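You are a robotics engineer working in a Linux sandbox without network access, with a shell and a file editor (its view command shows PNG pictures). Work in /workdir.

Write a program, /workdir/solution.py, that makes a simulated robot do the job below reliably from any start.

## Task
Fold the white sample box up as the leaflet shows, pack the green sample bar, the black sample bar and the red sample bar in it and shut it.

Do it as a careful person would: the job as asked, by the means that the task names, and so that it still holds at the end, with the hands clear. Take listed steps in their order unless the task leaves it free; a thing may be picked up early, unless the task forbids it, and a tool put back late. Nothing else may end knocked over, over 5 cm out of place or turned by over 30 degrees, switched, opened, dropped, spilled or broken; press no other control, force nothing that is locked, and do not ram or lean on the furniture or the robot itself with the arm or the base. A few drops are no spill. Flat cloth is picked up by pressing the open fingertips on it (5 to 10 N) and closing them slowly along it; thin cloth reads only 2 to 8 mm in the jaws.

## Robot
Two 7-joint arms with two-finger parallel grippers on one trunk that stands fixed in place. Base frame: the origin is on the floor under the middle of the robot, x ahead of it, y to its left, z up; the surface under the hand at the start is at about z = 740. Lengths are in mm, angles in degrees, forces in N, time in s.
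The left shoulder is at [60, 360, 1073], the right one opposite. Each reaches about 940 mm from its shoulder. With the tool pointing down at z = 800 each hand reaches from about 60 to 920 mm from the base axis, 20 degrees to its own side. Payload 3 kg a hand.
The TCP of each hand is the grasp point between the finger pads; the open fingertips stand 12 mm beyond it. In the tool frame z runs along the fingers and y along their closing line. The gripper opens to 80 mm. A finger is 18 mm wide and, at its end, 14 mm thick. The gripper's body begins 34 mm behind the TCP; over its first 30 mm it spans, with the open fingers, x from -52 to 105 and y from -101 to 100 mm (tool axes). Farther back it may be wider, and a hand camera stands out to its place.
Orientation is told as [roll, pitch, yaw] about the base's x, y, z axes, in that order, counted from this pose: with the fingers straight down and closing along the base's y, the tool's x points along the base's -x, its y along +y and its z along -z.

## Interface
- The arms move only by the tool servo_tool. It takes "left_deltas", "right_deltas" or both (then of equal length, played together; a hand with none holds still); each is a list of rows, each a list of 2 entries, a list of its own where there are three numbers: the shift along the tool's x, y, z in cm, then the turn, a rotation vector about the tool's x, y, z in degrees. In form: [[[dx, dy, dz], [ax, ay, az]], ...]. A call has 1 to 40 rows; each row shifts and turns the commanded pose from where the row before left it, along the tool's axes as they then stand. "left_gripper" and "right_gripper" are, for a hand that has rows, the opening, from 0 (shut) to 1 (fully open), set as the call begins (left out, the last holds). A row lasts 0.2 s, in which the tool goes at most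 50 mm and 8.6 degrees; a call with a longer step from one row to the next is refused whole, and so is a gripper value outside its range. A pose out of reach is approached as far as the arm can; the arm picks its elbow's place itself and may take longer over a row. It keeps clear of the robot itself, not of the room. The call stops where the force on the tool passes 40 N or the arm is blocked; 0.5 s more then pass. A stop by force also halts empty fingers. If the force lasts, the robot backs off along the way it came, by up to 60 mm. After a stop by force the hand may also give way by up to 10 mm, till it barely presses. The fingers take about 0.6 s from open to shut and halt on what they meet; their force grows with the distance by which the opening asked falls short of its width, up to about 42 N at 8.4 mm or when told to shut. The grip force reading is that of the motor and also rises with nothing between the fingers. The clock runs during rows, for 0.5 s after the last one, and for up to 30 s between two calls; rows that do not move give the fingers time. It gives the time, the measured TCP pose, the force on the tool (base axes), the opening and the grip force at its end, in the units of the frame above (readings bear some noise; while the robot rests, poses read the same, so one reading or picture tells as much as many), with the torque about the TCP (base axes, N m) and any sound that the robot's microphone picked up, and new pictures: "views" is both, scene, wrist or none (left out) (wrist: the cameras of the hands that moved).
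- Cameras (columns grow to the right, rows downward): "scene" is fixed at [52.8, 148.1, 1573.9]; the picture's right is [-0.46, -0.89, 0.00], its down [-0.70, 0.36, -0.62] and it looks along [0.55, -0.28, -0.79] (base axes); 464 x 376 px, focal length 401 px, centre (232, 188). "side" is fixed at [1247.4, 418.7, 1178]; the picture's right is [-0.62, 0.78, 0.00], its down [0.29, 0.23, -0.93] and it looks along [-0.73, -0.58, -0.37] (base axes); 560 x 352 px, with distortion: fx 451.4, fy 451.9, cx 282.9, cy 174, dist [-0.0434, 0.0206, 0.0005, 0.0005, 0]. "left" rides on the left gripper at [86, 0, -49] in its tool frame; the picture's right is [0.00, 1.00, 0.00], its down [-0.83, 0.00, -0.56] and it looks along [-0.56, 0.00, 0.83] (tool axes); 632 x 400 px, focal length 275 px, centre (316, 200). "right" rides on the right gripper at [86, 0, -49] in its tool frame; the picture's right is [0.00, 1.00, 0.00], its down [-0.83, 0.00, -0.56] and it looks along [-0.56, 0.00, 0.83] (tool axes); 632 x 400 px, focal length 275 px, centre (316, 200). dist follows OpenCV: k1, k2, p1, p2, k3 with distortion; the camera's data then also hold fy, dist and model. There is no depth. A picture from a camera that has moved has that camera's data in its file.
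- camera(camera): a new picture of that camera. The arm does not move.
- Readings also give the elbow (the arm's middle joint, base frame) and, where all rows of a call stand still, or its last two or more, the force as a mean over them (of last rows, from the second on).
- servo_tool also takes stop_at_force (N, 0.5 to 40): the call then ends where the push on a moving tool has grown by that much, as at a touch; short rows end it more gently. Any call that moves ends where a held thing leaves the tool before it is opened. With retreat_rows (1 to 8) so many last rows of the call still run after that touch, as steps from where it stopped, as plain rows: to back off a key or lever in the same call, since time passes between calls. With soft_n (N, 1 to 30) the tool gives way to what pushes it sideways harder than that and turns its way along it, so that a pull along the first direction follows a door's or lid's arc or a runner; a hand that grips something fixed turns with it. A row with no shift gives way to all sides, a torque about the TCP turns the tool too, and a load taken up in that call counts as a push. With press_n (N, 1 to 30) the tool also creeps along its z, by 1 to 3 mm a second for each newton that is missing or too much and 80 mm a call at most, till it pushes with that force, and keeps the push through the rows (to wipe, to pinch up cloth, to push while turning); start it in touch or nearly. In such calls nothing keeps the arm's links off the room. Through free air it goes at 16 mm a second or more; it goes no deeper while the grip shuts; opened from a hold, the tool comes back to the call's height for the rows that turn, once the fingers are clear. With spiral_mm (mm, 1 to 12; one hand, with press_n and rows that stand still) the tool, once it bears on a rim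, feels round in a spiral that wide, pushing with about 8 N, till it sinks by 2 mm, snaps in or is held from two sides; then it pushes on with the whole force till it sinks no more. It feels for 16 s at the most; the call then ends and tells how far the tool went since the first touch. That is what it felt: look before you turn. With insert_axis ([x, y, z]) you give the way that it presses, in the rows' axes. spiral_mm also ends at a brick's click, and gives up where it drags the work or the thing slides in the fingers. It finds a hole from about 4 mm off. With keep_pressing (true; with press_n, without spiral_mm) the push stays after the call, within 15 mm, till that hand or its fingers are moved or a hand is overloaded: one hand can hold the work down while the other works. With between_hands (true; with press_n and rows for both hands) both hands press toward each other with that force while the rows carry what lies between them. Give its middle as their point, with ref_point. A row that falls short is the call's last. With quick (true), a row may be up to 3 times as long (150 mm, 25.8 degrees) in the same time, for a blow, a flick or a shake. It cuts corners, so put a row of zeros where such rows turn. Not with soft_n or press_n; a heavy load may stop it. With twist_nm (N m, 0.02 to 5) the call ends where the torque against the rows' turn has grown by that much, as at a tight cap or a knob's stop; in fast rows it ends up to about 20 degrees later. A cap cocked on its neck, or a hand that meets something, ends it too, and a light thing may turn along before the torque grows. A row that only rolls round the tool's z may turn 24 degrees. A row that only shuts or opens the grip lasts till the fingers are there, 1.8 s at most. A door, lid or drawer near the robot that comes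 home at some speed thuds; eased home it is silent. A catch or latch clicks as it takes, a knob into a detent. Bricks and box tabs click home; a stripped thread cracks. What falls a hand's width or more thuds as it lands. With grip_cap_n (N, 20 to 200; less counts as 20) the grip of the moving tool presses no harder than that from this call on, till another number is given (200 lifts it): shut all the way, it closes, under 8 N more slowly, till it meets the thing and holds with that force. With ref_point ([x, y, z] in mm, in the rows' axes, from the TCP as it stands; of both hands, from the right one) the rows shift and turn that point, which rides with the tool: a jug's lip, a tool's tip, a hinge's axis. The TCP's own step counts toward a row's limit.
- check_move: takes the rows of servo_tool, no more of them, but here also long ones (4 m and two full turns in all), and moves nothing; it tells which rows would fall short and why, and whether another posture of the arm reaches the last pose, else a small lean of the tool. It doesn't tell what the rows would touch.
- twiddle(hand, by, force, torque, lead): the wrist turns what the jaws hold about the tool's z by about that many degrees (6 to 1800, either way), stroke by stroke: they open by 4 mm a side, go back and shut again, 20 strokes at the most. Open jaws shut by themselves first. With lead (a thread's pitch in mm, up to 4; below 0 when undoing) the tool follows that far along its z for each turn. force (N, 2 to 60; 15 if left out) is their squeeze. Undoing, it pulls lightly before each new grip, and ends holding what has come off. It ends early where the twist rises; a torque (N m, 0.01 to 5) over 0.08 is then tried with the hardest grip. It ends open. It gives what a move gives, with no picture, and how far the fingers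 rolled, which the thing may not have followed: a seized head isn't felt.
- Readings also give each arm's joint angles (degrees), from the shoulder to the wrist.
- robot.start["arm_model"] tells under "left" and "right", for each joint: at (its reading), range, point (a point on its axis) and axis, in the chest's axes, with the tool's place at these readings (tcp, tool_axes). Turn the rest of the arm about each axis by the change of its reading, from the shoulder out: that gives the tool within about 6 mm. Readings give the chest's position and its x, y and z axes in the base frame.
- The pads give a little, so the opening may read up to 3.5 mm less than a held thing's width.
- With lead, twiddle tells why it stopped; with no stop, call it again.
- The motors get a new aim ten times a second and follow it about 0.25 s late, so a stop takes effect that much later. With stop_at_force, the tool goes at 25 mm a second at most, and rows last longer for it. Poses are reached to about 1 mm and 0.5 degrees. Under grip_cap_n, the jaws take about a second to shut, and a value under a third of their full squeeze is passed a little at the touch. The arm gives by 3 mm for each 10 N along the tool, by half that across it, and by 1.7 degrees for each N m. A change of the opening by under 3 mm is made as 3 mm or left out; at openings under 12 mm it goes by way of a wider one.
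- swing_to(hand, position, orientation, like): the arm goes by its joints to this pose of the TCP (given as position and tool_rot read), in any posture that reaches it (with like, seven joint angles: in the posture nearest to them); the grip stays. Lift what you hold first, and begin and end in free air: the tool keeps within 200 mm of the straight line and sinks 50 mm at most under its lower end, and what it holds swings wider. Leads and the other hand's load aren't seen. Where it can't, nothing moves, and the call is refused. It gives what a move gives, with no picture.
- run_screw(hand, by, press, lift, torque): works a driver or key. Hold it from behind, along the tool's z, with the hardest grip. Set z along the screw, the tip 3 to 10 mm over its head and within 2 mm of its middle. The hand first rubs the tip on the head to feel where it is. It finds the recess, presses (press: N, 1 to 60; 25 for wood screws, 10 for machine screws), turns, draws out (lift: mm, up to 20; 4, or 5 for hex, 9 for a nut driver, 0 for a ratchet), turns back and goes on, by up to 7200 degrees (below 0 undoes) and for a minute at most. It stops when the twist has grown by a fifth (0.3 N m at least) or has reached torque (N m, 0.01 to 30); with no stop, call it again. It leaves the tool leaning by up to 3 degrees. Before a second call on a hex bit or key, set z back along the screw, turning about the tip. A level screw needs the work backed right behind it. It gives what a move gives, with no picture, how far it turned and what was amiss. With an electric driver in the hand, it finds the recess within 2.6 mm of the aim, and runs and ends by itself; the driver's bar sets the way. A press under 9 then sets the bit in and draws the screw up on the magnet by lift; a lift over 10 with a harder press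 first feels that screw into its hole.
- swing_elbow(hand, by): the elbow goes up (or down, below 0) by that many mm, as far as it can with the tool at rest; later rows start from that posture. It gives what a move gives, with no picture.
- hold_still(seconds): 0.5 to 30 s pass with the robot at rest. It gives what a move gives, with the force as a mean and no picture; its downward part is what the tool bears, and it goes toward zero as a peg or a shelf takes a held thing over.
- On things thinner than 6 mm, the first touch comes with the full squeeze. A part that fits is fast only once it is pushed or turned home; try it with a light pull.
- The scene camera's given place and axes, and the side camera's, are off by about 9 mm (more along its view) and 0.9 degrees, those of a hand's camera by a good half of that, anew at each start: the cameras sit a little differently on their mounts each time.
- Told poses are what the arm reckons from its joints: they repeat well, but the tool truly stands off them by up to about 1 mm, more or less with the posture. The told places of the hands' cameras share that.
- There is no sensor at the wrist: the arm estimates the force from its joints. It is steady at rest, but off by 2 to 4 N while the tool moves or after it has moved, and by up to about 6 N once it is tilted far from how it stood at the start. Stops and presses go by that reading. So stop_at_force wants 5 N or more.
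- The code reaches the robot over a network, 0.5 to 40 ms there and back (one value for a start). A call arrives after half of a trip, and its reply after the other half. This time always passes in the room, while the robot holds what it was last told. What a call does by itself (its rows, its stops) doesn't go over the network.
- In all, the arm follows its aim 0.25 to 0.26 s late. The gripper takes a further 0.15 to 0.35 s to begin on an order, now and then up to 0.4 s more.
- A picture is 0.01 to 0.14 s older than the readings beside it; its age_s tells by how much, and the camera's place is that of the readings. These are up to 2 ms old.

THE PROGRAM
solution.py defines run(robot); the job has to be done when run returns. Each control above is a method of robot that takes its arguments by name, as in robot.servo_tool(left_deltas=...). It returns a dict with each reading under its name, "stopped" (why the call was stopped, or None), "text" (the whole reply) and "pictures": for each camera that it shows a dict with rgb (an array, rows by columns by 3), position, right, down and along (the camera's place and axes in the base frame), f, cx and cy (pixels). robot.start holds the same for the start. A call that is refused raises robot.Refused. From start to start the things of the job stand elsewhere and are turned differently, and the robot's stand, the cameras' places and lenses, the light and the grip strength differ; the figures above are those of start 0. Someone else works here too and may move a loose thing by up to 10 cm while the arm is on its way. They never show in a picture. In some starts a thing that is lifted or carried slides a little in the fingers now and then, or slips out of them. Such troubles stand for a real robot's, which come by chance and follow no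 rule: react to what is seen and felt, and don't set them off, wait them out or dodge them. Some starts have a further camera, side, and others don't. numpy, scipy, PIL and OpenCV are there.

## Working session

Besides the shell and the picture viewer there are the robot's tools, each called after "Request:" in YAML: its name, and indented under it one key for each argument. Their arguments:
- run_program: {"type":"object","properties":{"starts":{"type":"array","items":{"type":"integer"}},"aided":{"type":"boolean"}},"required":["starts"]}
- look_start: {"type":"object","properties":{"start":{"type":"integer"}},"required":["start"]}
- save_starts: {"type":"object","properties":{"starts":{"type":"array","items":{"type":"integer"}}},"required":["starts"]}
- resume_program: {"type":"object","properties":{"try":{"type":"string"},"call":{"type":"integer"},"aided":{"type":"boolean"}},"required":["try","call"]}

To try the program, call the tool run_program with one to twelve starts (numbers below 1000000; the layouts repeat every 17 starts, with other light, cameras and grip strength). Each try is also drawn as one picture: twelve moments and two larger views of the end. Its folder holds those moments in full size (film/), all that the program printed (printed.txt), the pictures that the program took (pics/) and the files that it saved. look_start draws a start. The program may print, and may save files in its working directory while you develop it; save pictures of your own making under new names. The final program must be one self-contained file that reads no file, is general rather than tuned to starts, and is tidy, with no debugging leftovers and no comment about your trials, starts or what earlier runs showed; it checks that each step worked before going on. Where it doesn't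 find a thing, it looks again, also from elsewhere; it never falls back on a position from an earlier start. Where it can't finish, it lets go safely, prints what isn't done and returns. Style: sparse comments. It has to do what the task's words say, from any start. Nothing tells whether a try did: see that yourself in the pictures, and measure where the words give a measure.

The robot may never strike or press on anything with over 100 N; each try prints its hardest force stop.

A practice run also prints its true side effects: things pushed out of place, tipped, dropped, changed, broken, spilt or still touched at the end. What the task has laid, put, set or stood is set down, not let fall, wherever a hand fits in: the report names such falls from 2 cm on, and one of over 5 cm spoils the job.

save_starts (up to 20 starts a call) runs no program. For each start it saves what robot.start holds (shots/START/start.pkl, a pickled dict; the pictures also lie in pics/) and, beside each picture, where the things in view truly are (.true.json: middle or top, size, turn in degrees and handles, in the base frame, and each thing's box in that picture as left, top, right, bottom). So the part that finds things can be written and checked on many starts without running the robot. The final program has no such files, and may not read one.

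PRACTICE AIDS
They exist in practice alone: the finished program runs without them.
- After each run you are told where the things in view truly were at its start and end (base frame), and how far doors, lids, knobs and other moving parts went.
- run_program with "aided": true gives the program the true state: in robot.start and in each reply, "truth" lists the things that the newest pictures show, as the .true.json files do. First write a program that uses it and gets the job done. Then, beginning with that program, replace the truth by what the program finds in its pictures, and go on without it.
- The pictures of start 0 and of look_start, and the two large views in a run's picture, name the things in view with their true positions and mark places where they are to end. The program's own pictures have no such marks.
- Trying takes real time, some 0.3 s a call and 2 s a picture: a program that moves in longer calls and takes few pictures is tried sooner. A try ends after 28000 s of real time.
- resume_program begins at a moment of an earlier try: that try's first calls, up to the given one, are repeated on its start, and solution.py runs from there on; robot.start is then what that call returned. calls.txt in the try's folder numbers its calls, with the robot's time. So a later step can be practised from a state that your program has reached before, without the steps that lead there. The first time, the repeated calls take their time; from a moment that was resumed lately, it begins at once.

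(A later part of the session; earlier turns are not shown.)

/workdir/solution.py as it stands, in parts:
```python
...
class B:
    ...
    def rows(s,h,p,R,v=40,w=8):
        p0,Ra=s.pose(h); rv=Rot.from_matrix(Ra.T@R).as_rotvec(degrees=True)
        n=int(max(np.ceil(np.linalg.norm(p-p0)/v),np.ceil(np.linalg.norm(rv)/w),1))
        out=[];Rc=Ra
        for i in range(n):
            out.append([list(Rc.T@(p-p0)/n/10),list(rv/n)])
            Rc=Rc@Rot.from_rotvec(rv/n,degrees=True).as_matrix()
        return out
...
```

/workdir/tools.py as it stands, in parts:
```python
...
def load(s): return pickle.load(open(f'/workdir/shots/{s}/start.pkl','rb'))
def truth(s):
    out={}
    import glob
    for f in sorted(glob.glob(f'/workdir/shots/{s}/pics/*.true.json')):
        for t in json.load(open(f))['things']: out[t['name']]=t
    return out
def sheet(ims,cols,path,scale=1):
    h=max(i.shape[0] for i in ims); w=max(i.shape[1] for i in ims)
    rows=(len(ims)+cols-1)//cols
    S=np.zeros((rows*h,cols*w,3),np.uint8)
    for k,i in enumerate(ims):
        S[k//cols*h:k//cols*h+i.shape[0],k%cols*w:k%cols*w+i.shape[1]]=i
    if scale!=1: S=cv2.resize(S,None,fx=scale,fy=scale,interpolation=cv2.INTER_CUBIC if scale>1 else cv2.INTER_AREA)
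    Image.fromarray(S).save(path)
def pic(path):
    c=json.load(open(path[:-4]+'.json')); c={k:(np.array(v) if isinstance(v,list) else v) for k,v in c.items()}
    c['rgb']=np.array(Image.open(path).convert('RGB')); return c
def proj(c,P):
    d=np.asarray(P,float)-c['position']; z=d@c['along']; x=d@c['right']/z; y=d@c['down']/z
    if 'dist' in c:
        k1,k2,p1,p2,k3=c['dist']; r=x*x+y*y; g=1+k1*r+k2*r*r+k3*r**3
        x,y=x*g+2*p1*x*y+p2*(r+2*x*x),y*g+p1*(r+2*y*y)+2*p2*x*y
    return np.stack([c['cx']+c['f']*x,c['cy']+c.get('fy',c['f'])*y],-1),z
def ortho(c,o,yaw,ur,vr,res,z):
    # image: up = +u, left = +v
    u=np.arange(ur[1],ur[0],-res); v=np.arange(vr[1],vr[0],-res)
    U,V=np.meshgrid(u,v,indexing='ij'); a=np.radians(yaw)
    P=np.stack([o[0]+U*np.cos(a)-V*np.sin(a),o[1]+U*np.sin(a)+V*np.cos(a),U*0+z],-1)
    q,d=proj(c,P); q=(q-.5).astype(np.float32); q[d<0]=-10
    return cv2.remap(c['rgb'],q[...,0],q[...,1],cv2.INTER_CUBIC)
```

View /workdir/v/a.png

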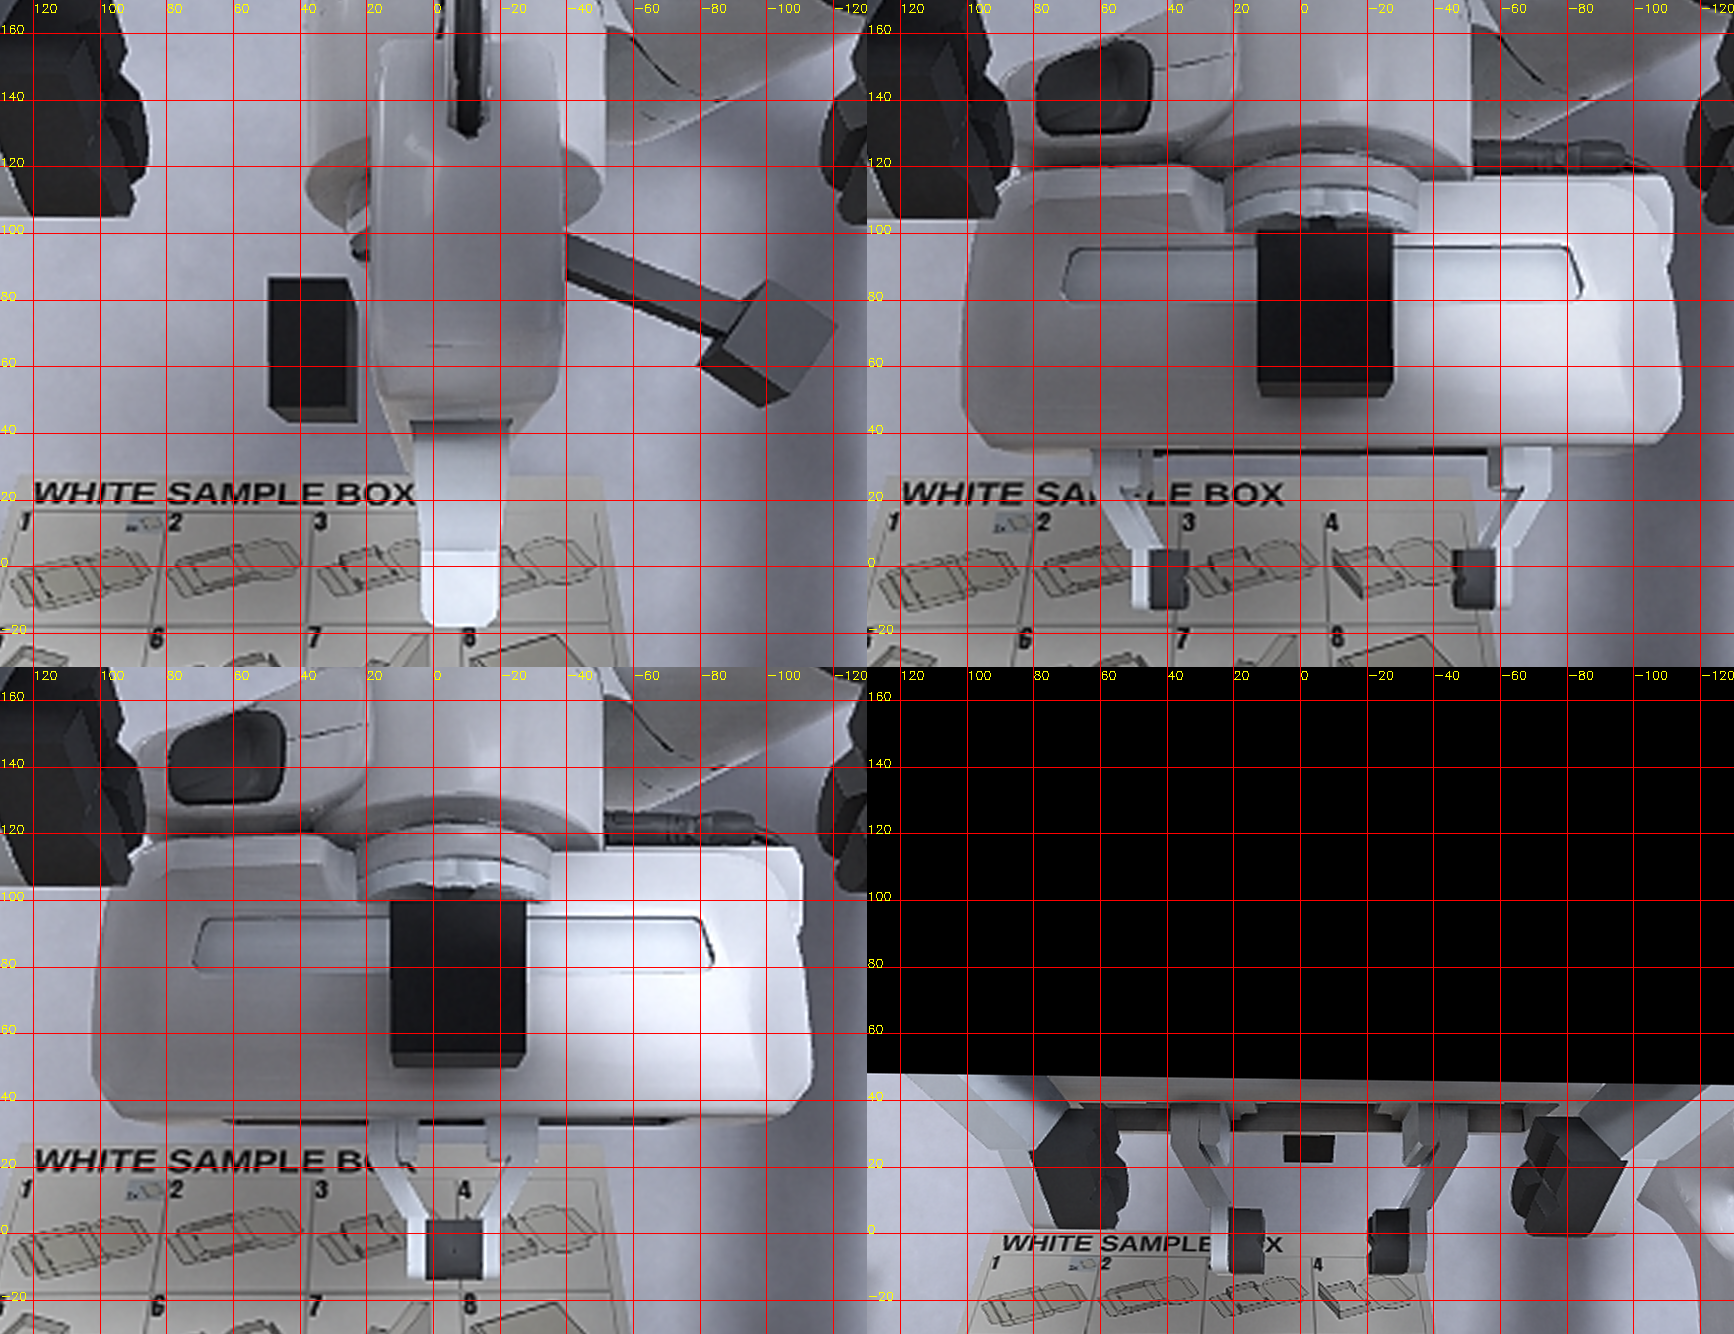

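```bash
cd /workdir
cat > lib.py <<'E'
import numpy as np, cv2, pickle
from scipy.spatial.transform import Rotation as Rot
np.set_printoptions(precision=1,suppress=True,linewidth=200)
R0=np.diag([-1.,1,-1])
L,Rt='left','right'
def rx(a): return Rot.from_euler('x',a,degrees=True).as_matrix()
def ry(a): return Rot.from_euler('y',a,degrees=True).as_matrix()
def rz(a): return Rot.from_euler('z',a,degrees=True).as_matrix()
def rpy(r): return Rot.from_euler('xyz',r,degrees=True).as_matrix()@R0
def torpy(R): return Rot.from_matrix(R@R0).as_euler('xyz',degrees=True)
def vec(*a): return np.array(a,float)
class Bot:
    def __init__(s,robot):
        s.r=robot; s.last=robot.start; s.truth={}; s.n=0
        s.take(robot.start)
        s.cmd={h:s.meas(h) for h in (L,Rt)}
    def take(s,r):
        if 'left_position' in r: s.last=r
        for t in r.get('truth',[]) or []: s.truth[t['name'].replace('white sample box ','')]=t
        s.fresh=[t['name'].replace('white sample box ','') for t in r.get('truth',[]) or []]
        return r
    def meas(s,h): return np.array(s.last[h+'_position']),rpy(s.last[h+'_tool_rot'])
    def force(s,h): return np.array(s.last[h+'_ft_force'])
    def call(s,paths,grip=None,**k):
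        a=dict(k)
        for h,path in paths.items():
            p,R=s.meas(h) if s.frommeas else s.cmd[h]; rows=[]
            for q,Q in path:
                rows.append([list(map(float,R.T@(q-p)/10)),list(map(float,Rot.from_matrix(R.T@Q).as_rotvec(degrees=True)))]); p,R=q,Q
            a[h+'_deltas']=rows; s.cmd[h]=(p,R)
        for h,g in (grip or {}).items(): a[h+'_gripper']=g/80
        s.n+=1
        return s.take(s.r.servo_tool(**a))
    frommeas=True
    def dense(s,h,way,v=40,w=7.5):
        p,R=s.meas(h); out=[]
        for q,Q in way:
            rv=Rot.from_matrix(R.T@Q).as_rotvec()
            n=int(max(np.ceil(np.linalg.norm(q-p)/v),np.ceil(np.degrees(np.linalg.norm(rv))/w),1))
            out+=[(p+(q-p)*i/n,R@Rot.from_rotvec(rv*i/n).as_matrix()) for i in range(1,n+1)]; p,R=q,Q
        return out
    def go(s,h,way,v=40,g=None,still=0,**k):
        if isinstance(way,tuple): way=[way]
        path=s.dense(h,way,v); path+=[path[-1]]*still
        for i in range(0,len(path),40):
            r=s.call({h:path[i:i+40]},grip=None if g is None else {h:g},**k)
            if r['stopped']: break
        for l in r['text'].split('\n'):
            if ('reach' in l or 'sound' in l or 'stop' in l or 'hear' in l or 'click' in l): print('   !',s.n,l[:200])
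        return r
    def frame(s):
        t=s.truth['white sample box']; s.o=vec(*t['centre'][:2],740); s.B=rz(t['yaw']-90)
    def P(s,p,R=np.eye(3),at=(0,0,12)):
        "pose in box frame that puts tool point `at` on p"
        Q=s.B@R@R0
        return s.o+s.B@vec(*p)-Q@vec(*at),Q
    def tip(s,h,at=(0,0,12)):
        p,R=s.meas(h); return s.B.T@(p+R@vec(*at)-s.o)
    def ang(s,cam='scene'):
        s.take(s.r.camera(camera=cam))
        t=s.truth['white sample box']
        sh=lambda k:''.join(w[0] for w in k.split()) if k!='lid' else 'lid'
        print('     ',t['centre'],t['yaw'],t['tilt'],' '.join(f"{sh(k)}={s.truth[k]['now']:.0f}" for k in sorted(s.fresh) if 'now' in s.truth[k]))
    def log(s,tag=''):
        print(s.n,tag,*[f"{h[0].upper()} {s.tip(h)} F{s.B.T@s.force(h)} g{s.last[h+'_grip_width']:.0f}" for h in (L,Rt)])
def look(cam,d,up):
    d=np.array(d,float);d/=np.linalg.norm(d)
    dn=np.array(up,float); dn-=d*(dn@d); dn/=np.linalg.norm(dn)
    r=np.cross(dn,d)
    C=np.array([[0,1,0],[-.829,0,-.559],[-.559,0,.829]]).T
    R=np.stack([r,dn,d],1)@C.T
    R=Rot.from_matrix(R).as_matrix()
    return np.array(cam)-R@[86,0,-49],R
E
cat > e.py <<'E'
def run(robot):
    b=Bot(robot); b.frame()
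    b.go(L,b.P((40,160,120)),g=0)
    b.go(Rt,[b.P((-55,-40,290)),b.P((-55,-40,100),ry(-15)),b.P((-55,-40,12),ry(-15))],g=0)
    b.log()
    b.go(Rt,b.P((-55,-40,-3),ry(-15)),v=2,stop_at_force=6); b.log('touch')
    p,R=b.meas(Rt)
    r=b.call({Rt:[(p,R)]*6},press_n=15,keep_pressing=True); b.log('press'); print(r['text'][-600:])
    b.go(L,b.P((40,160,8))); b.log()
    b.go(L,b.P((40,160,-5)),v=2,stop_at_force=6); b.log('touch')
    for i in range(3):
        b.call({L:[b.meas(L)]*2}); b.log('zero')
    for i in range(4):
        p,R=b.meas(L); b.call({L:[(p-[0,0,1],R)]*3}); b.log('1mm')
    for i in range(3):
        b.call({L:[b.meas(L)]*2}); b.log('zero')
    for z in [2,1,0,-1,-2,0.5]:
        b.go(L,b.P((40,160,z)),still=2); b.log(f'z{z}')
    for v in [158,156,155,154,153,152]:
        b.go(L,b.P((40,v,.5)),still=2); b.log(f'v{v}')
    for z,v in [(3,152),(6,151.5),(10,150.5),(15,148),(18,144),(18,138)]:
        b.go(L,b.P((40,v,z)),v=2,still=2); b.log(f'v{v} z{z}'); b.ang()
E
cat lib.py e.py > solution.py
```

```text
(no output)
```

Request:
run_program:
  starts: [0]
  aided: true

```text
start 0: the program crashed; ended at 12 s after 4 calls; force stops 0; side effects: none; picture: runs/004_start0/film.png
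truly, at the start (base frame, mm): white sample box middle [585.0, -111.0, 741.0], turned 81.0 degrees; green sample bar middle [807.0, 24.0, 749.0], turned -118.0 degrees; white sample box inside top [584.0, -111.0, 743.0], turned 81.0 degrees; black sample bar middle [825.0, -121.0, 749.0], turned -166.0 degrees; red sample bar middle [829.0, -229.0, 749.0], turned -4.0 degrees; sample box leaflet middle [538.0, -405.0, 873.0], turned -177.0 degrees; white sample box left back ear middle [470.0, -212.0, 741.0], turned to 0.0 degrees (shut 90.0, open 0.0); white sample box left side middle [567.0, -228.0, 741.0], turned to 0.0 degrees (shut 90.0, open 0.0); white sample box left lid wing middle [377.0, -187.0, 741.0], turned to 0.0 degrees (shut 90.0, open 0.0); white sample box right side middle [604.0, 6.0, 741.0], turned to 0.0 degrees (shut 90.0, open 0.0); white sample box right back ear middle [507.0, 21.0, 741.0], turned to 0.0 degrees (shut 90.0, open 0.0); white sample box right front ear middle [703.0, -10.0, 741.0], turned to -0.0 degrees (shut 90.0, open 0.0); white sample box left front ear middle [666.0, -243.0, 741.0], turned to -0.0 degrees (shut 90.0, open 0.0); white sample box back wall middle [488.0, -95.0, 741.0], turned to -0.0 degrees (shut 90.0, open 0.0); white sample box lid middle [396.0, -81.0, 741.0], turned to 0.0 degrees (shut 90.0, open 0.0); white sample box right lid wing middle [411.0, 26.0, 741.0], turned to 0.0 degrees (shut 90.0, open 0.0)
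truly, at the end (base frame, mm): white sample box middle [585.0, -111.0, 741.0], turned 81.0 degrees; green sample bar middle [807.0, 24.0, 749.0], turned -118.0 degrees; white sample box inside top [584.0, -111.0, 743.0], turned 81.0 degrees; black sample bar middle [825.0, -121.0, 749.0], turned -166.0 degrees; red sample bar middle [829.0, -229.0, 749.0], turned -4.0 degrees; white sample box right side middle [604.0, 6.0, 741.0], turned to 0.0 degrees (shut 90.0, open 0.0); white sample box right front ear middle [703.0, -10.0, 741.0], turned to -0.0 degrees (shut 90.0, open 0.0); white sample box right back ear middle [507.0, 21.0, 741.0], turned to 0.0 degrees (shut 90.0, open 0.0); white sample box front wall middle [682.0, -126.0, 741.0], turned to -0.0 degrees (shut 90.0, open 0.0); white sample box wall top middle [707.0, -130.0, 741.0], turned to -0.0 degrees (shut 90.0, open 0.0); white sample box inner wall middle [731.0, -134.0, 741.0], turned to 0.0 degrees (shut 90.0, open 0.0); white sample box back wall middle [488.0, -95.0, 741.0], turned to -0.0 degrees (shut 90.0, open 0.0); white sample box right lid wing middle [411.0, 26.0, 741.0], turned to 0.0 degrees (shut 90.0, open 0.0); white sample box left back ear middle [470.0, -212.0, 741.0], turned to 0.0 degrees (shut 90.0, open 0.0); white sample box left side middle [567.0, -228.0, 741.0], turned to 0.0 degrees (shut 90.0, open 0.0); white sample box lid middle [396.0, -81.0, 741.0], turned to 0.0 degrees (shut 90.0, open 0.0)
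truly, parts that move: white sample box left back ear turns from 90 (shut) to 0 (open) degrees: 0 at the start, 0 to 0 on the way, 0 at the end; white sample box left side turns from 90 (shut) to 0 (open) degrees: 0 at the start, 0 to 0 on the way, 0 at the end; white sample box left lid wing turns from 90 (shut) to 0 (open) degrees: 0 at the start, 0 to 0 on the way, 0 at the end; white sample box right side turns from 90 (shut) to 0 (open) degrees: 0 at the start, 0 to 0 on the way, 0 at the end; white sample box right back ear turns from 90 (shut) to 0 (open) degrees: 0 at the start, 0 to 0 on the way, 0 at the end; white sample box right front ear turns from 90 (shut) to 0 (open) degrees: -0 at the start, -0 to -0 on the way, -0 at the end; white sample box left front ear turns from 90 (shut) to 0 (open) degrees: -0 at the start, -0 to -0 on the way, -0 at the end; white sample box back wall turns from 90 (shut) to 0 (open) degrees: -0 at the start, -0 to -0 on the way, -0 at the end
   ! 2 right hand out of reach, approached as far as the arm can: row 7 (row 7: the arm would meet the other arm; short by 36.0 mm and 3.0 degrees)
2  L [ 39.5 160.4 119.9] F[-0.7  0.7 -0.4] g0 R [-54.5 -39.9 249.7] F[-1.3 -0.9 -0.6] g0
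Traceback (most recent call last):
  File "solution.py", line 79, in run
    b.go(Rt,b.P((-55,-40,-3),ry(-15)),v=2,stop_at_force=6); b.log('touch')
    ~~~~^^^^^^^^^^^^^^^^^^^^^^^^^^^^^^^^^^^^^^^^^^^^^^^^^^
  File "solution.py", line 46, in go
    r=s.call({h:path[i:i+40]},grip=None if g is None else {h:g},**k)
  File "solution.py", line 33, in call
    return s.take(s.r.servo_tool(**a))
                  ~~~~~~~~~~~~~~^^^^^
Refused: row 1 steps farther than a row can; nothing moved
```

```bash
cd /workdir; python3 - <<'E'
s=open('lib.py').read()
s=s.replace("            if r['stopped']: break\n","            if r['stopped'] or 'out of reach' in r['text']: break\n")
s=s.replace("    def frame(s):","""    def check(s,h,way,v=40):
        p,R=s.meas(h); rows=[]
        for q,Q in way:
            rows.append([list(map(float,R.T@(q-p)/10)),list(map(float,Rot.from_matrix(R.T@Q).as_rotvec(degrees=True)))]); p,R=q,Q
        return s.r.check_move(**{h+'_deltas':rows})
    def frame(s):""")
open('lib.py','w').write(s)
E
cat > e.py <<'E'
import re,time
def run(robot):
    b=Bot(robot); b.frame()
    b.go(L,b.P((40,330,220)),g=0)
    b.go(Rt,[b.P((-55,-40,290)),b.P((-55,-40,100)),b.P((-55,-40,12))],g=0)
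    b.log()
    first=True
    for ra,rn in [(np.eye(3),'R0'),(ry(-25),'Rback25'),(rz(90),'Ryaw90')]:
        b.go(Rt,b.P((-55,-40,12),ra))
        for ln,la in [('L0',np.eye(3)),('Lyaw-90',rz(-90)),('Lyaw90',rz(90)),('Lroll',rx(-25)),('Lyaw-90tilt',rx(-30)@rz(-90)),('Lyaw90tilt45',rx(-45)@rz(90)),('Lfwd',ry(25))]:
            out=[]
            for u in (-55,40,120):
                way=[b.P((u,330,12),la)]+[b.P((u,v,12),la) for v in range(320,-60,-10)]
                t=time.time(); r=b.check(L,way)
                if first: print(r,time.time()-t); first=False
                m=re.search(r'row (\d+): ([^;]*)',r['text'])
                out.append((u,340-10*int(m.group(1)),m.group(2)[-14:]) if m else None)
            print(rn,ln,out)
E
cat lib.py e.py > solution.py
```

```text
(no output)
```

Request:
run_program:
  starts: [0]
  aided: true

```text
start 0: the program ran to its end; ended at 11 s after 68 calls; force stops 0; side effects: none; picture: runs/005_start0/film.png
truly, at the start (base frame, mm): white sample box middle [585.0, -111.0, 741.0], turned 81.0 degrees; green sample bar middle [807.0, 24.0, 749.0], turned -118.0 degrees; white sample box inside top [584.0, -111.0, 743.0], turned 81.0 degrees; black sample bar middle [825.0, -121.0, 749.0], turned -166.0 degrees; red sample bar middle [829.0, -229.0, 749.0], turned -4.0 degrees; sample box leaflet middle [538.0, -405.0, 873.0], turned -177.0 degrees; white sample box left back ear middle [470.0, -212.0, 741.0], turned to 0.0 degrees (shut 90.0, open 0.0); white sample box left side middle [567.0, -228.0, 741.0], turned to 0.0 degrees (shut 90.0, open 0.0); white sample box left lid wing middle [377.0, -187.0, 741.0], turned to 0.0 degrees (shut 90.0, open 0.0); white sample box right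 side middle [604.0, 6.0, 741.0], turned to 0.0 degrees (shut 90.0, open 0.0); white sample box right back ear middle [507.0, 21.0, 741.0], turned to 0.0 degrees (shut 90.0, open 0.0); white sample box right front ear middle [703.0, -10.0, 741.0], turned to -0.0 degrees (shut 90.0, open 0.0); white sample box left front ear middle [666.0, -243.0, 741.0], turned to -0.0 degrees (shut 90.0, open 0.0); white sample box back wall middle [488.0, -95.0, 741.0], turned to -0.0 degrees (shut 90.0, open 0.0); white sample box lid middle [396.0, -81.0, 741.0], turned to 0.0 degrees (shut 90.0, open 0.0); white sample box right lid wing middle [411.0, 26.0, 741.0], turned to 0.0 degrees (shut 90.0, open 0.0)
truly, at the end (base frame, mm): white sample box middle [585.0, -111.0, 741.0], turned 81.0 degrees; green sample bar middle [807.0, 24.0, 749.0], turned -118.0 degrees; white sample box inside top [584.0, -111.0, 743.0], turned 81.0 degrees; black sample bar middle [825.0, -121.0, 749.0], turned -166.0 degrees; red sample bar middle [829.0, -229.0, 749.0], turned -4.0 degrees; white sample box back wall middle [488.0, -95.0, 741.0], turned to -0.0 degrees (shut 90.0, open 0.0); white sample box left back ear middle [470.0, -212.0, 741.0], turned to 0.0 degrees (shut 90.0, open 0.0); white sample box left side middle [567.0, -228.0, 741.0], turned to 0.0 degrees (shut 90.0, open 0.0); white sample box lid middle [396.0, -81.0, 741.0], turned to 0.0 degrees (shut 90.0, open 0.0); white sample box left lid wing middle [377.0, -187.0, 741.0], turned to 0.0 degrees (shut 90.0, open 0.0); white sample box front wall middle [682.0, -126.0, 741.0], turned to -0.0 degrees (shut 90.0, open 0.0); white sample box right back ear middle [507.0, 21.0, 741.0], turned to 0.0 degrees (shut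 90.0, open 0.0); white sample box right side middle [604.0, 6.0, 741.0], turned to 0.0 degrees (shut 90.0, open 0.0); white sample box left front ear middle [666.0, -243.0, 741.0], turned to -0.0 degrees (shut 90.0, open 0.0); white sample box wall top middle [707.0, -130.0, 741.0], turned to -0.0 degrees (shut 90.0, open 0.0); white sample box right lid wing middle [411.0, 26.0, 741.0], turned to 0.0 degrees (shut 90.0, open 0.0)
truly, parts that move: white sample box left back ear turns from 90 (shut) to 0 (open) degrees: 0 at the start, 0 to 0 on the way, 0 at the end; white sample box left side turns from 90 (shut) to 0 (open) degrees: 0 at the start, 0 to 0 on the way, 0 at the end; white sample box left lid wing turns from 90 (shut) to 0 (open) degrees: 0 at the start, 0 to 0 on the way, 0 at the end; white sample box right side turns from 90 (shut) to 0 (open) degrees: 0 at the start, 0 to 0 on the way, 0 at the end; white sample box right back ear turns from 90 (shut) to 0 (open) degrees: 0 at the start, 0 to 0 on the way, 0 at the end; white sample box right front ear turns from 90 (shut) to 0 (open) degrees: -0 at the start, -0 to -0 on the way, -0 at the end; white sample box left front ear turns from 90 (shut) to 0 (open) degrees: -0 at the start, -0 to -0 on the way, -0 at the end; white sample box back wall turns from 90 (shut) to 0 (open) degrees: -0 at the start, -0 to -0 on the way, -0 at the end
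 [90.0, 0.0]}, {'name': 'white sample box left front ear', 'centre': [666.0, -243.0, 741.0], 'handles': [[688.0, -238.0, 741.0]], 'moves': 'turns', 'axis': [-0.16, -0.99, 0.0], 'pivot': [639.0, -240.0, 741.0], 'now': -0.0, 'shut_open': [90.0, 0.0]}, {'name': 'white sample box wall top', 'centre': [707.0, -130.0, 741.0], 'moves': 'turns', 'axis': [-0.16, -0.99, 0.0], 'pivot': [703.0, -130.0, 741.0], 'now': -0.0, 'shut_open': [90.0, 0.0]}, {'name': 'white sample box right lid wing', 'centre': [411.0, 26.0, 741.0], 'handles': [[403.0, 39.0, 741.0]], 'moves': 'turns', 'axis': [0.99, -0.16, 0.0], 'pivot': [411.0, 10.0, 741.0], 'now': 0.0, 'shut_open': [90.0, 0.0]}], 'pictures': {}} 0.6125142574310303
R0 L0 [(-55, 50, ' the other arm'), (40, 20, ' the other arm'), (120, 30, ' the other arm')]
R0 Lyaw-90 [(-55, 60, ' the other arm'), (40, 20, ' the other arm'), (120, 30, ' the other arm')]
R0 Lyaw90 [(-55, 100, ' the other arm'), (40, 80, ' the other arm'), (120, 70, ' the other arm')]
R0 Lroll [(-55, -20, ' the other arm'), None, (120, -40, ' the other arm')]
R0 Lyaw-90tilt [(-55, -40, ' the other arm'), (40, -50, ' the other arm'), (120, -50, ' the other arm')]
R0 Lyaw90tilt45 [(-55, -50, ' the other arm'), (40, -50, ' the other arm'), None]
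R0 Lfwd [(-55, 30, ' the other arm'), (40, 50, ' the other arm'), (120, 330, 'm is stretched')]
Rback25 L0 [(-55, 10, ' the other arm'), (40, -20, ' the other arm'), (120, 10, 'm is stretched')]
Rback25 Lyaw-90 [(-55, 10, ' the other arm'), (40, -20, ' the other arm'), (120, 10, 'm is stretched')]
Rback25 Lyaw90 [(-55, 80, ' the other arm'), (40, 60, ' the other arm'), (120, 10, 'm is stretched')]
Rback25 Lroll [None, None, None]
Rback25 Lyaw-90tilt [None, None, None]
Rback25 Lyaw90tilt45 [None, None, None]
Rback25 Lfwd [(-55, -40, ' the other arm'), (40, 40, 'm is stretched'), (120, 330, 'm is stretched')]
Ryaw90 L0 [(-55, 50, ' the other arm'), (40, 20, ' the other arm'), (120, 30, ' the other arm')]
Ryaw90 Lyaw-90 [(-55, 50, ' the other arm'), (40, 20, ' the other arm'), (120, 30, ' the other arm')]
Ryaw90 Lyaw90 [(-55, 60, ' the other arm'), (40, 80, ' the other arm'), (120, 70, ' the other arm')]
Ryaw90 Lroll [(-55, -10, ' the other arm'), (40, -50, ' the other arm'), (120, -40, ' the other arm')]
Ryaw90 Lyaw-90tilt [(-55, -30, ' the other arm'), None, (120, -50, ' the other arm')]
Ryaw90 Lyaw90tilt45 [None, None, None]
Ryaw90 Lfwd [(-55, 30, ' the other arm'), (40, 40, 'm is stretched'), (120, 330, 'm is stretched')]
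```

```bash
cd /workdir; cat > e.py <<'E'
def run(robot):
    b=Bot(robot); b.frame()
    b.go(L,b.P((40,330,220)),g=0)
    b.go(Rt,[b.P((-55,-40,290)),b.P((-55,-40,100),ry(-20)),b.P((-55,-40,12),ry(-20))],g=0)
    b.log()
    b.go(Rt,b.P((-55,-40,-3),ry(-20)),v=2,stop_at_force=6); b.log('touch')
    p,R=b.meas(Rt)
    r=b.call({Rt:[(p,R)]*6},press_n=15,keep_pressing=True); b.log('press'); print(r['text'][-400:])
    b.go(L,[b.P((40,250,60)),b.P((40,160,8))]); b.log()
    b.go(L,b.P((40,160,-5)),v=2,stop_at_force=6); b.log('touch')
    for i in range(2):
        b.call({L:[b.meas(L)]*2}); b.log('zero')
    for i in range(4):
        p,R=b.meas(L); b.call({L:[(p-[0,0,1],R)]*3}); b.log('1mm')
    for i in range(2):
        b.call({L:[b.meas(L)]*2}); b.log('zero')
    for z in [2,1,0,-1,-2,0.5]:
        b.go(L,b.P((40,160,z)),still=2); b.log(f'z{z}')
    for v in [158,156,155,154,153,152]:
        b.go(L,b.P((40,v,.5)),still=2); b.log(f'v{v}')
    for z,v in [(3,152),(6,151.5),(10,150.5),(15,148),(18,144),(18,138)]:
        b.go(L,b.P((40,v,z)),v=2,still=2); b.log(f'v{v} z{z}'); b.ang('side')
E
cat lib.py e.py > solution.py
```

```text
(no output)
```

Request:
run_program:
  starts: [0]
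  aided: true

```text
start 0: the program ran to its end; ended at 44 s after 38 calls; force stops 0; side effects: carton is still touched; picture: runs/006_start0/film.png
truly, at the start (base frame, mm): white sample box middle [585.0, -111.0, 741.0], turned 81.0 degrees; green sample bar middle [807.0, 24.0, 749.0], turned -118.0 degrees; white sample box inside top [584.0, -111.0, 743.0], turned 81.0 degrees; black sample bar middle [825.0, -121.0, 749.0], turned -166.0 degrees; red sample bar middle [829.0, -229.0, 749.0], turned -4.0 degrees; sample box leaflet middle [538.0, -405.0, 873.0], turned -177.0 degrees; white sample box left back ear middle [470.0, -212.0, 741.0], turned to 0.0 degrees (shut 90.0, open 0.0); white sample box left side middle [567.0, -228.0, 741.0], turned to 0.0 degrees (shut 90.0, open 0.0); white sample box left lid wing middle [377.0, -187.0, 741.0], turned to 0.0 degrees (shut 90.0, open 0.0); white sample box right side middle [604.0, 6.0, 741.0], turned to 0.0 degrees (shut 90.0, open 0.0); white sample box right back ear middle [507.0, 21.0, 741.0], turned to 0.0 degrees (shut 90.0, open 0.0); white sample box right front ear middle [703.0, -10.0, 741.0], turned to -0.0 degrees (shut 90.0, open 0.0); white sample box left front ear middle [666.0, -243.0, 741.0], turned to -0.0 degrees (shut 90.0, open 0.0); white sample box back wall middle [488.0, -95.0, 741.0], turned to -0.0 degrees (shut 90.0, open 0.0); white sample box lid middle [396.0, -81.0, 741.0], turned to 0.0 degrees (shut 90.0, open 0.0); white sample box right lid wing middle [411.0, 26.0, 741.0], turned to 0.0 degrees (shut 90.0, open 0.0)
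truly, at the end (base frame, mm): white sample box middle [584.0, -121.0, 741.0], turned 78.0 degrees; green sample bar middle [807.0, 24.0, 749.0], turned -118.0 degrees; white sample box inside top [583.0, -120.0, 743.0], turned 78.0 degrees; black sample bar middle [825.0, -121.0, 749.0], turned -166.0 degrees; red sample bar middle [829.0, -229.0, 749.0], turned -4.0 degrees; white sample box right side middle [608.0, -5.0, 745.0], turned to 9.4 degrees (shut 90.0, open 0.0); white sample box back wall middle [488.0, -101.0, 742.0], turned to 0.1 degrees (shut 90.0, open 0.0); white sample box right front ear middle [706.0, -26.0, 745.0], turned to 0.0 degrees (shut 90.0, open 0.0); white sample box left back ear middle [465.0, -216.0, 742.0], turned to 1.2 degrees (shut 90.0, open 0.0); white sample box left side middle [560.0, -236.0, 742.0], turned to 0.4 degrees (shut 90.0, open 0.0); white sample box right back ear middle [513.0, 14.0, 745.0], turned to 0.1 degrees (shut 90.0, open 0.0); white sample box lid middle [397.0, -82.0, 742.0], turned to -0.2 degrees (shut 90.0, open 0.0); white sample box left lid wing middle [372.0, -187.0, 742.0], turned to 0.0 degrees (shut 90.0, open 0.0); white sample box front wall middle [680.0, -141.0, 742.0], turned to 1.0 degrees (shut 90.0, open 0.0); white sample box wall top middle [705.0, -146.0, 742.0], turned to 0.0 degrees (shut 90.0, open 0.0); white sample box left front ear middle [658.0, -257.0, 742.0], turned to 1.3 degrees (shut 90.0, open 0.0)
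truly, parts that move: white sample box left back ear turns from 90 (shut) to 0 (open) degrees: 0 at the start, 0 to 1.3 on the way, 1.2 at the end; white sample box left side turns from 90 (shut) to 0 (open) degrees: 0 at the start, 0 to 0.4 on the way, 0.4 at the end; white sample box left lid wing turns from 90 (shut) to 0 (open) degrees: 0 at the start, 0 to 0 on the way, 0 at the end; white sample box right side turns from 90 (shut) to 0 (open) degrees: 0 at the start, 0 to 27.3 on the way, 9.4 at the end; white sample box right back ear turns from 90 (shut) to 0 (open) degrees: 0 at the start, 0 to 0.1 on the way, 0.1 at the end; white sample box right front ear turns from 90 (shut) to 0 (open) degrees: -0 at the start, -0 to -0 on the way, 0 at the end; white sample box left front ear turns from 90 (shut) to 0 (open) degrees: -0 at the start, -0 to 1.4 on the way, 1.3 at the end; white sample box back wall turns from 90 (shut) to 0 (open) degrees: -0 at the start, -0 to 1.3 on the way, 0.1 at the end
] g0
13 zero L [ 40.5 160.2   0.2] F[-2.5  2.2  8. ] g0 R [-53.8 -39.1   5.6] F[-4.6 -2.7 13.9] g0
14 zero L [ 40.5 160.2   0.2] F[-2.9  2.3  8.3] g0 R [-53.8 -39.1   5.6] F[-4.7 -2.5 13.8] g0
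15 z2 L [ 40.5 160.2   0.2] F[-1.7  2.   6.1] g0 R [-53.7 -39.    5.6] F[-4.6 -2.5 14. ] g0
16 z1 L [ 39.8 160.1   0.2] F[2.8 1.8 3.2] g0 R [-53.7 -39.    5.6] F[-4.7 -2.6 14.1] g0
17 z0 L [ 39.8 160.    0.2] F[-1.4  1.4  3.9] g0 R [-53.6 -39.    5.6] F[-4.5 -2.4 14. ] g0
18 z-1 L [ 39.7 160.    0.2] F[-1.3  2.4  6.7] g0 R [-53.6 -39.    5.6] F[-4.3 -2.2 13.8] g0
19 z-2 L [ 39.7 160.    0.2] F[-3.   3.6 10.9] g0 R [-53.5 -38.9   5.6] F[-4.1 -2.2 13.5] g0
20 z0.5 L [ 39.8 159.9   0.2] F[-3.3  3.1 10.4] g0 R [-53.5 -38.9   5.6] F[-4.  -2.2 13.5] g0
21 v158 L [ 39.8 159.9   0.2] F[-5.7  7.2 11.9] g0 R [-53.5 -38.9   5.6] F[-4.8 -1.3 13.3] g0
22 v156 L [ 40.5 157.4   0.2] F[-5.7  9.  10.3] g0 R [-53.4 -38.9   5.6] F[-4.5 -1.3 13.3] g0
23 v155 L [ 40.8 155.3   0.3] F[-2.2  6.8 10.3] g0 R [-53.4 -38.9   5.6] F[-4.8 -1.5 13.6] g0
24 v154 L [ 40.7 154.9   0.3] F[0.8 8.3 9.4] g0 R [-53.2 -38.7   5.6] F[-4.8 -1.5 13.6] g0
25 v153 L [ 40.6 154.2   0.4] F[ 1.7 11.4  8.9] g0 R [-53.2 -38.8   5.6] F[-4.7 -1.6 13.5] g0
26 v152 L [ 40.5 154.    0.4] F[ 2.9 14.5  8.9] g0 R [-53.2 -38.9   5.6] F[-4.8 -2.  13.8] g0
27 v152 z3 L [ 40.4 152.2   0.4] F[ 4.9 13.4  2.9] g0 R [-53.5 -40.4   5.7] F[-4.9 -6.2 15. ] g0
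      [587.0, -112.0, 741.0] 81.0 0 bw=0 fw=0 lbe=0 lfe=0 llw=0 ls=0 lid=-0 rbe=0 rfe=0 rs=0 wt=-0
28 v151.5 z6 L [ 39.6 150.4   4.4] F[ 7.  11.7 -1.4] g0 R [-54.  -41.6   5.6] F[-5.5 -9.  13.8] g0
      [586.0, -113.0, 741.0] 81.0 0 bw=0 fw=0 lbe=0 lfe=0 llw=0 ls=0 lid=-0 rbe=0 rfe=0 rs=5 wt=-0
29 v150.5 z10 L [ 39.2 150.1   9.4] F[ 5.4 10.8 -2.5] g0 R [-54.2 -41.8   5.6] F[-6.  -9.5 14.3] g0
      [586.0, -113.0, 742.0] 81.0 0 bw=0 fw=0 lbe=0 lfe=0 llw=0 ls=0 lid=-0 rbe=0 rfe=0 rs=12 wt=-0
30 v148 z15 L [ 39.9 148.7  14.2] F[ 2.9 10.5 -2.6] g0 R [-54.  -42.1   5.8] F[ -5.9 -10.1  14.9] g0
      [586.0, -113.0, 743.0] 81.0 1 bw=1 fw=0 lbe=1 lfe=0 llw=0 ls=0 lid=-0 rbe=0 rfe=-0 rs=15 wt=-0
31 v144 z18 L [ 40.4 144.5  20.3] F[ 5.6 13.5 -0.7] g0 R [-54.3 -42.4   5.9] F[ -5.8 -10.7  14.3] g0
      [586.0, -114.0, 741.0] 81.0 0 bw=0 fw=-0 lbe=1 lfe=0 llw=0 ls=0 lid=-0 rbe=0 rfe=-0 rs=27 wt=-0
32 v138 z18 L [ 41.2 139.   20.3] F[2.5 3.2 1.9] g0 R [-54.1 -42.6   6.2] F[-0.4 -2.5  1.8] g0
      [584.0, -121.0, 741.0] 78.0 0 bw=0 fw=1 lbe=1 lfe=1 llw=0 ls=0 lid=-0 rbe=0 rfe=0 rs=10 wt=0
```

```bash
cd /workdir; cat $(ls -d runs/* | tail -1)/printed.txt
```

```text
2  L [ 39.6 330.5 220.1] F[ 0.1  0.3 -0.9] g0 R [-55.3 -40.2  11.9] F[-0.9 -0.5  0.4] g0
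   ! 3 stopped in row 6 (right hand): the force on the tool changed by as much as was asked; the commanded pose now lies on the row's line, as far along as the tool got
3 touch L [ 39.6 330.5 220.1] F[ 0.7 -1.   0. ] g0 R [-55.5 -40.    5.9] F[-1.6 -1.  -0.8] g0
4 press L [ 39.4 330.5 220.2] F[ 0.8 -0.7  0. ] g0 R [-54.3 -39.5   5.5] F[-5.5 -3.  12.1] g0
68, -2.23, 12.42]
right_still pressing with: 15
right_moment: [0.09, -0.03, 0.16]
right_grip_width: 0.0
right_grip_force: 33.2
right_joint angles: [25.7, 31.3, -6.2, 130.5, -82.5, 6.7, 111.1]
right_elbow: [275.2, -267.1, 1300.0]
right joints allow a turn about the tool's z of: [140.0, -320.0]
chest position: [-0.2, 0.1, 1073.0]
chest axes: [[1.0, 0.0, 0.0003], [0.0, 1.0, 0.0], [-0.0003, 0.0, 1.0]]
5  L [ 40.2 159.5   8.4] F[-1.3  1.6 -0.2] g0 R [-54.2 -39.4   5.5] F[-6.4 -2.5 13.1] g0
   ! 6 stopped in row 6 (left hand): the force on the tool changed by as much as was asked; the commanded pose now lies on the row's line, as far along as the tool got
6 touch L [ 39.5 159.9   0.3] F[-1.2  1.2  0.3] g0 R [-54.1 -39.3   5.5] F[-6.  -3.3 14.5] g0
7 zero L [ 39.5 159.9   0.5] F[-1.   1.4  0. ] g0 R [-54.1 -39.3   5.5] F[-5.6 -3.3 14.6] g0
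8 zero L [ 39.5 159.9   0.5] F[-1.1  1.4  0.1] g0 R [-53.9 -39.3   5.5] F[-5.5 -3.1 14.5] g0
9 1mm L [ 40.6 160.2   0.2] F[0.3 1.4 1.7] g0 R [-53.9 -39.2   5.5] F[-5.4 -3.1 14.6] g0
10 1mm L [ 40.5 160.2   0.2] F[-0.6  1.4  4. ] g0 R [-53.9 -39.2   5.6] F[-5.1 -2.9 14.3] g0
11 1mm L [ 40.5 160.2   0.2] F[-1.8  1.7  5.9] g0 R [-53.9 -39.2   5.6] F[-5.  -2.7 14.1] g0
12 1mm L [ 40.5 160.2   0.2] F[-2.7  2.2  8.1] g0 R [-53.8 -39.1   5.6] F[-4.7 -2.7 14. ] g0
13 zero L [ 40.5 160.2   0.2] F[-2.5  2.2  8. ] g0 R [-53.8 -39.1   5.6] F[-4.6 -2.7 13.9] g0
14 zero L [ 40.5 160.2   0.2] F[-2.9  2.3  8.3] g0 R [-53.8 -39.1   5.6] F[-4.7 -2.5 13.8] g0
15 z2 L [ 40.5 160.2   0.2] F[-1.7  2.   6.1] g0 R [-53.7 -39.    5.6] F[-4.6 -2.5 14. ] g0
16 z1 L [ 39.8 160.1   0.2] F[2.8 1.8 3.2] g0 R [-53.7 -39.    5.6] F[-4.7 -2.6 14.1] g0
17 z0 L [ 39.8 160.    0.2] F[-1.4  1.4  3.9] g0 R [-53.6 -39.    5.6] F[-4.5 -2.4 14. ] g0
18 z-1 L [ 39.7 160.    0.2] F[-1.3  2.4  6.7] g0 R [-53.6 -39.    5.6] F[-4.3 -2.2 13.8] g0
19 z-2 L [ 39.7 160.    0.2] F[-3.   3.6 10.9] g0 R [-53.5 -38.9   5.6] F[-4.1 -2.2 13.5] g0
20 z0.5 L [ 39.8 159.9   0.2] F[-3.3  3.1 10.4] g0 R [-53.5 -38.9   5.6] F[-4.  -2.2 13.5] g0
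21 v158 L [ 39.8 159.9   0.2] F[-5.7  7.2 11.9] g0 R [-53.5 -38.9   5.6] F[-4.8 -1.3 13.3] g0
22 v156 L [ 40.5 157.4   0.2] F[-5.7  9.  10.3] g0 R [-53.4 -38.9   5.6] F[-4.5 -1.3 13.3] g0
23 v155 L [ 40.8 155.3   0.3] F[-2.2  6.8 10.3] g0 R [-53.4 -38.9   5.6] F[-4.8 -1.5 13.6] g0
24 v154 L [ 40.7 154.9   0.3] F[0.8 8.3 9.4] g0 R [-53.2 -38.7   5.6] F[-4.8 -1.5 13.6] g0
25 v153 L [ 40.6 154.2   0.4] F[ 1.7 11.4  8.9] g0 R [-53.2 -38.8   5.6] F[-4.7 -1.6 13.5] g0
26 v152 L [ 40.5 154.    0.4] F[ 2.9 14.5  8.9] g0 R [-53.2 -38.9   5.6] F[-4.8 -2.  13.8] g0
27 v152 z3 L [ 40.4 152.2   0.4] F[ 4.9 13.4  2.9] g0 R [-53.5 -40.4   5.7] F[-4.9 -6.2 15. ] g0
      [587.0, -112.0, 741.0] 81.0 0 bw=0 fw=0 lbe=0 lfe=0 llw=0 ls=0 lid=-0 rbe=0 rfe=0 rs=0 wt=-0
28 v151.5 z6 L [ 39.6 150.4   4.4] F[ 7.  11.7 -1.4] g0 R [-54.  -41.6   5.6] F[-5.5 -9.  13.8] g0
      [586.0, -113.0, 741.0] 81.0 0 bw=0 fw=0 lbe=0 lfe=0 llw=0 ls=0 lid=-0 rbe=0 rfe=0 rs=5 wt=-0
29 v150.5 z10 L [ 39.2 150.1   9.4] F[ 5.4 10.8 -2.5] g0 R [-54.2 -41.8   5.6] F[-6.  -9.5 14.3] g0
      [586.0, -113.0, 742.0] 81.0 0 bw=0 fw=0 lbe=0 lfe=0 llw=0 ls=0 lid=-0 rbe=0 rfe=0 rs=12 wt=-0
30 v148 z15 L [ 39.9 148.7  14.2] F[ 2.9 10.5 -2.6] g0 R [-54.  -42.1   5.8] F[ -5.9 -10.1  14.9] g0
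      [586.0, -113.0, 743.0] 81.0 1 bw=1 fw=0 lbe=1 lfe=0 llw=0 ls=0 lid=-0 rbe=0 rfe=-0 rs=15 wt=-0
31 v144 z18 L [ 40.4 144.5  20.3] F[ 5.6 13.5 -0.7] g0 R [-54.3 -42.4   5.9] F[ -5.8 -10.7  14.3] g0
      [586.0, -114.0, 741.0] 81.0 0 bw=0 fw=-0 lbe=1 lfe=0 llw=0 ls=0 lid=-0 rbe=0 rfe=-0 rs=27 wt=-0
32 v138 z18 L [ 41.2 139.   20.3] F[2.5 3.2 1.9] g0 R [-54.1 -42.6   6.2] F[-0.4 -2.5  1.8] g0
      [584.0, -121.0, 741.0] 78.0 0 bw=0 fw=1 lbe=1 lfe=1 llw=0 ls=0 lid=-0 rbe=0 rfe=0 rs=10 wt=0
```

```bash
cd /workdir; python3 -c "
from tools import *
ims=[]
for s in range(17):
    d=load(s); t=truth(s)
    res=2.2
    im=ortho(d['pictures']['scene'],(0,0),0,(150,1050),(-650,250),res,740).copy()
    px=lambda x,y:(int((250-y)/res),int((1050-x)/res))
    for x in range(200,1050,200): cv2.line(im,px(x,250),px(x,-650),(255,0,0),1); cv2.putText(im,str(x),px(x,250),0,.4,(255,255,0))
    for y in range(-600,250,200): cv2.line(im,px(150,y),px(1050,y),(255,0,0),1); cv2.putText(im,str(y),px(160,y),0,.4,(255,255,0))
    cv2.putText(im,str(s),(5,25),0,1,(0,255,0),2)
    ims.append(im)
sheet(ims,5,'v/a.png',.95)
"
```

```text
(no output)
```

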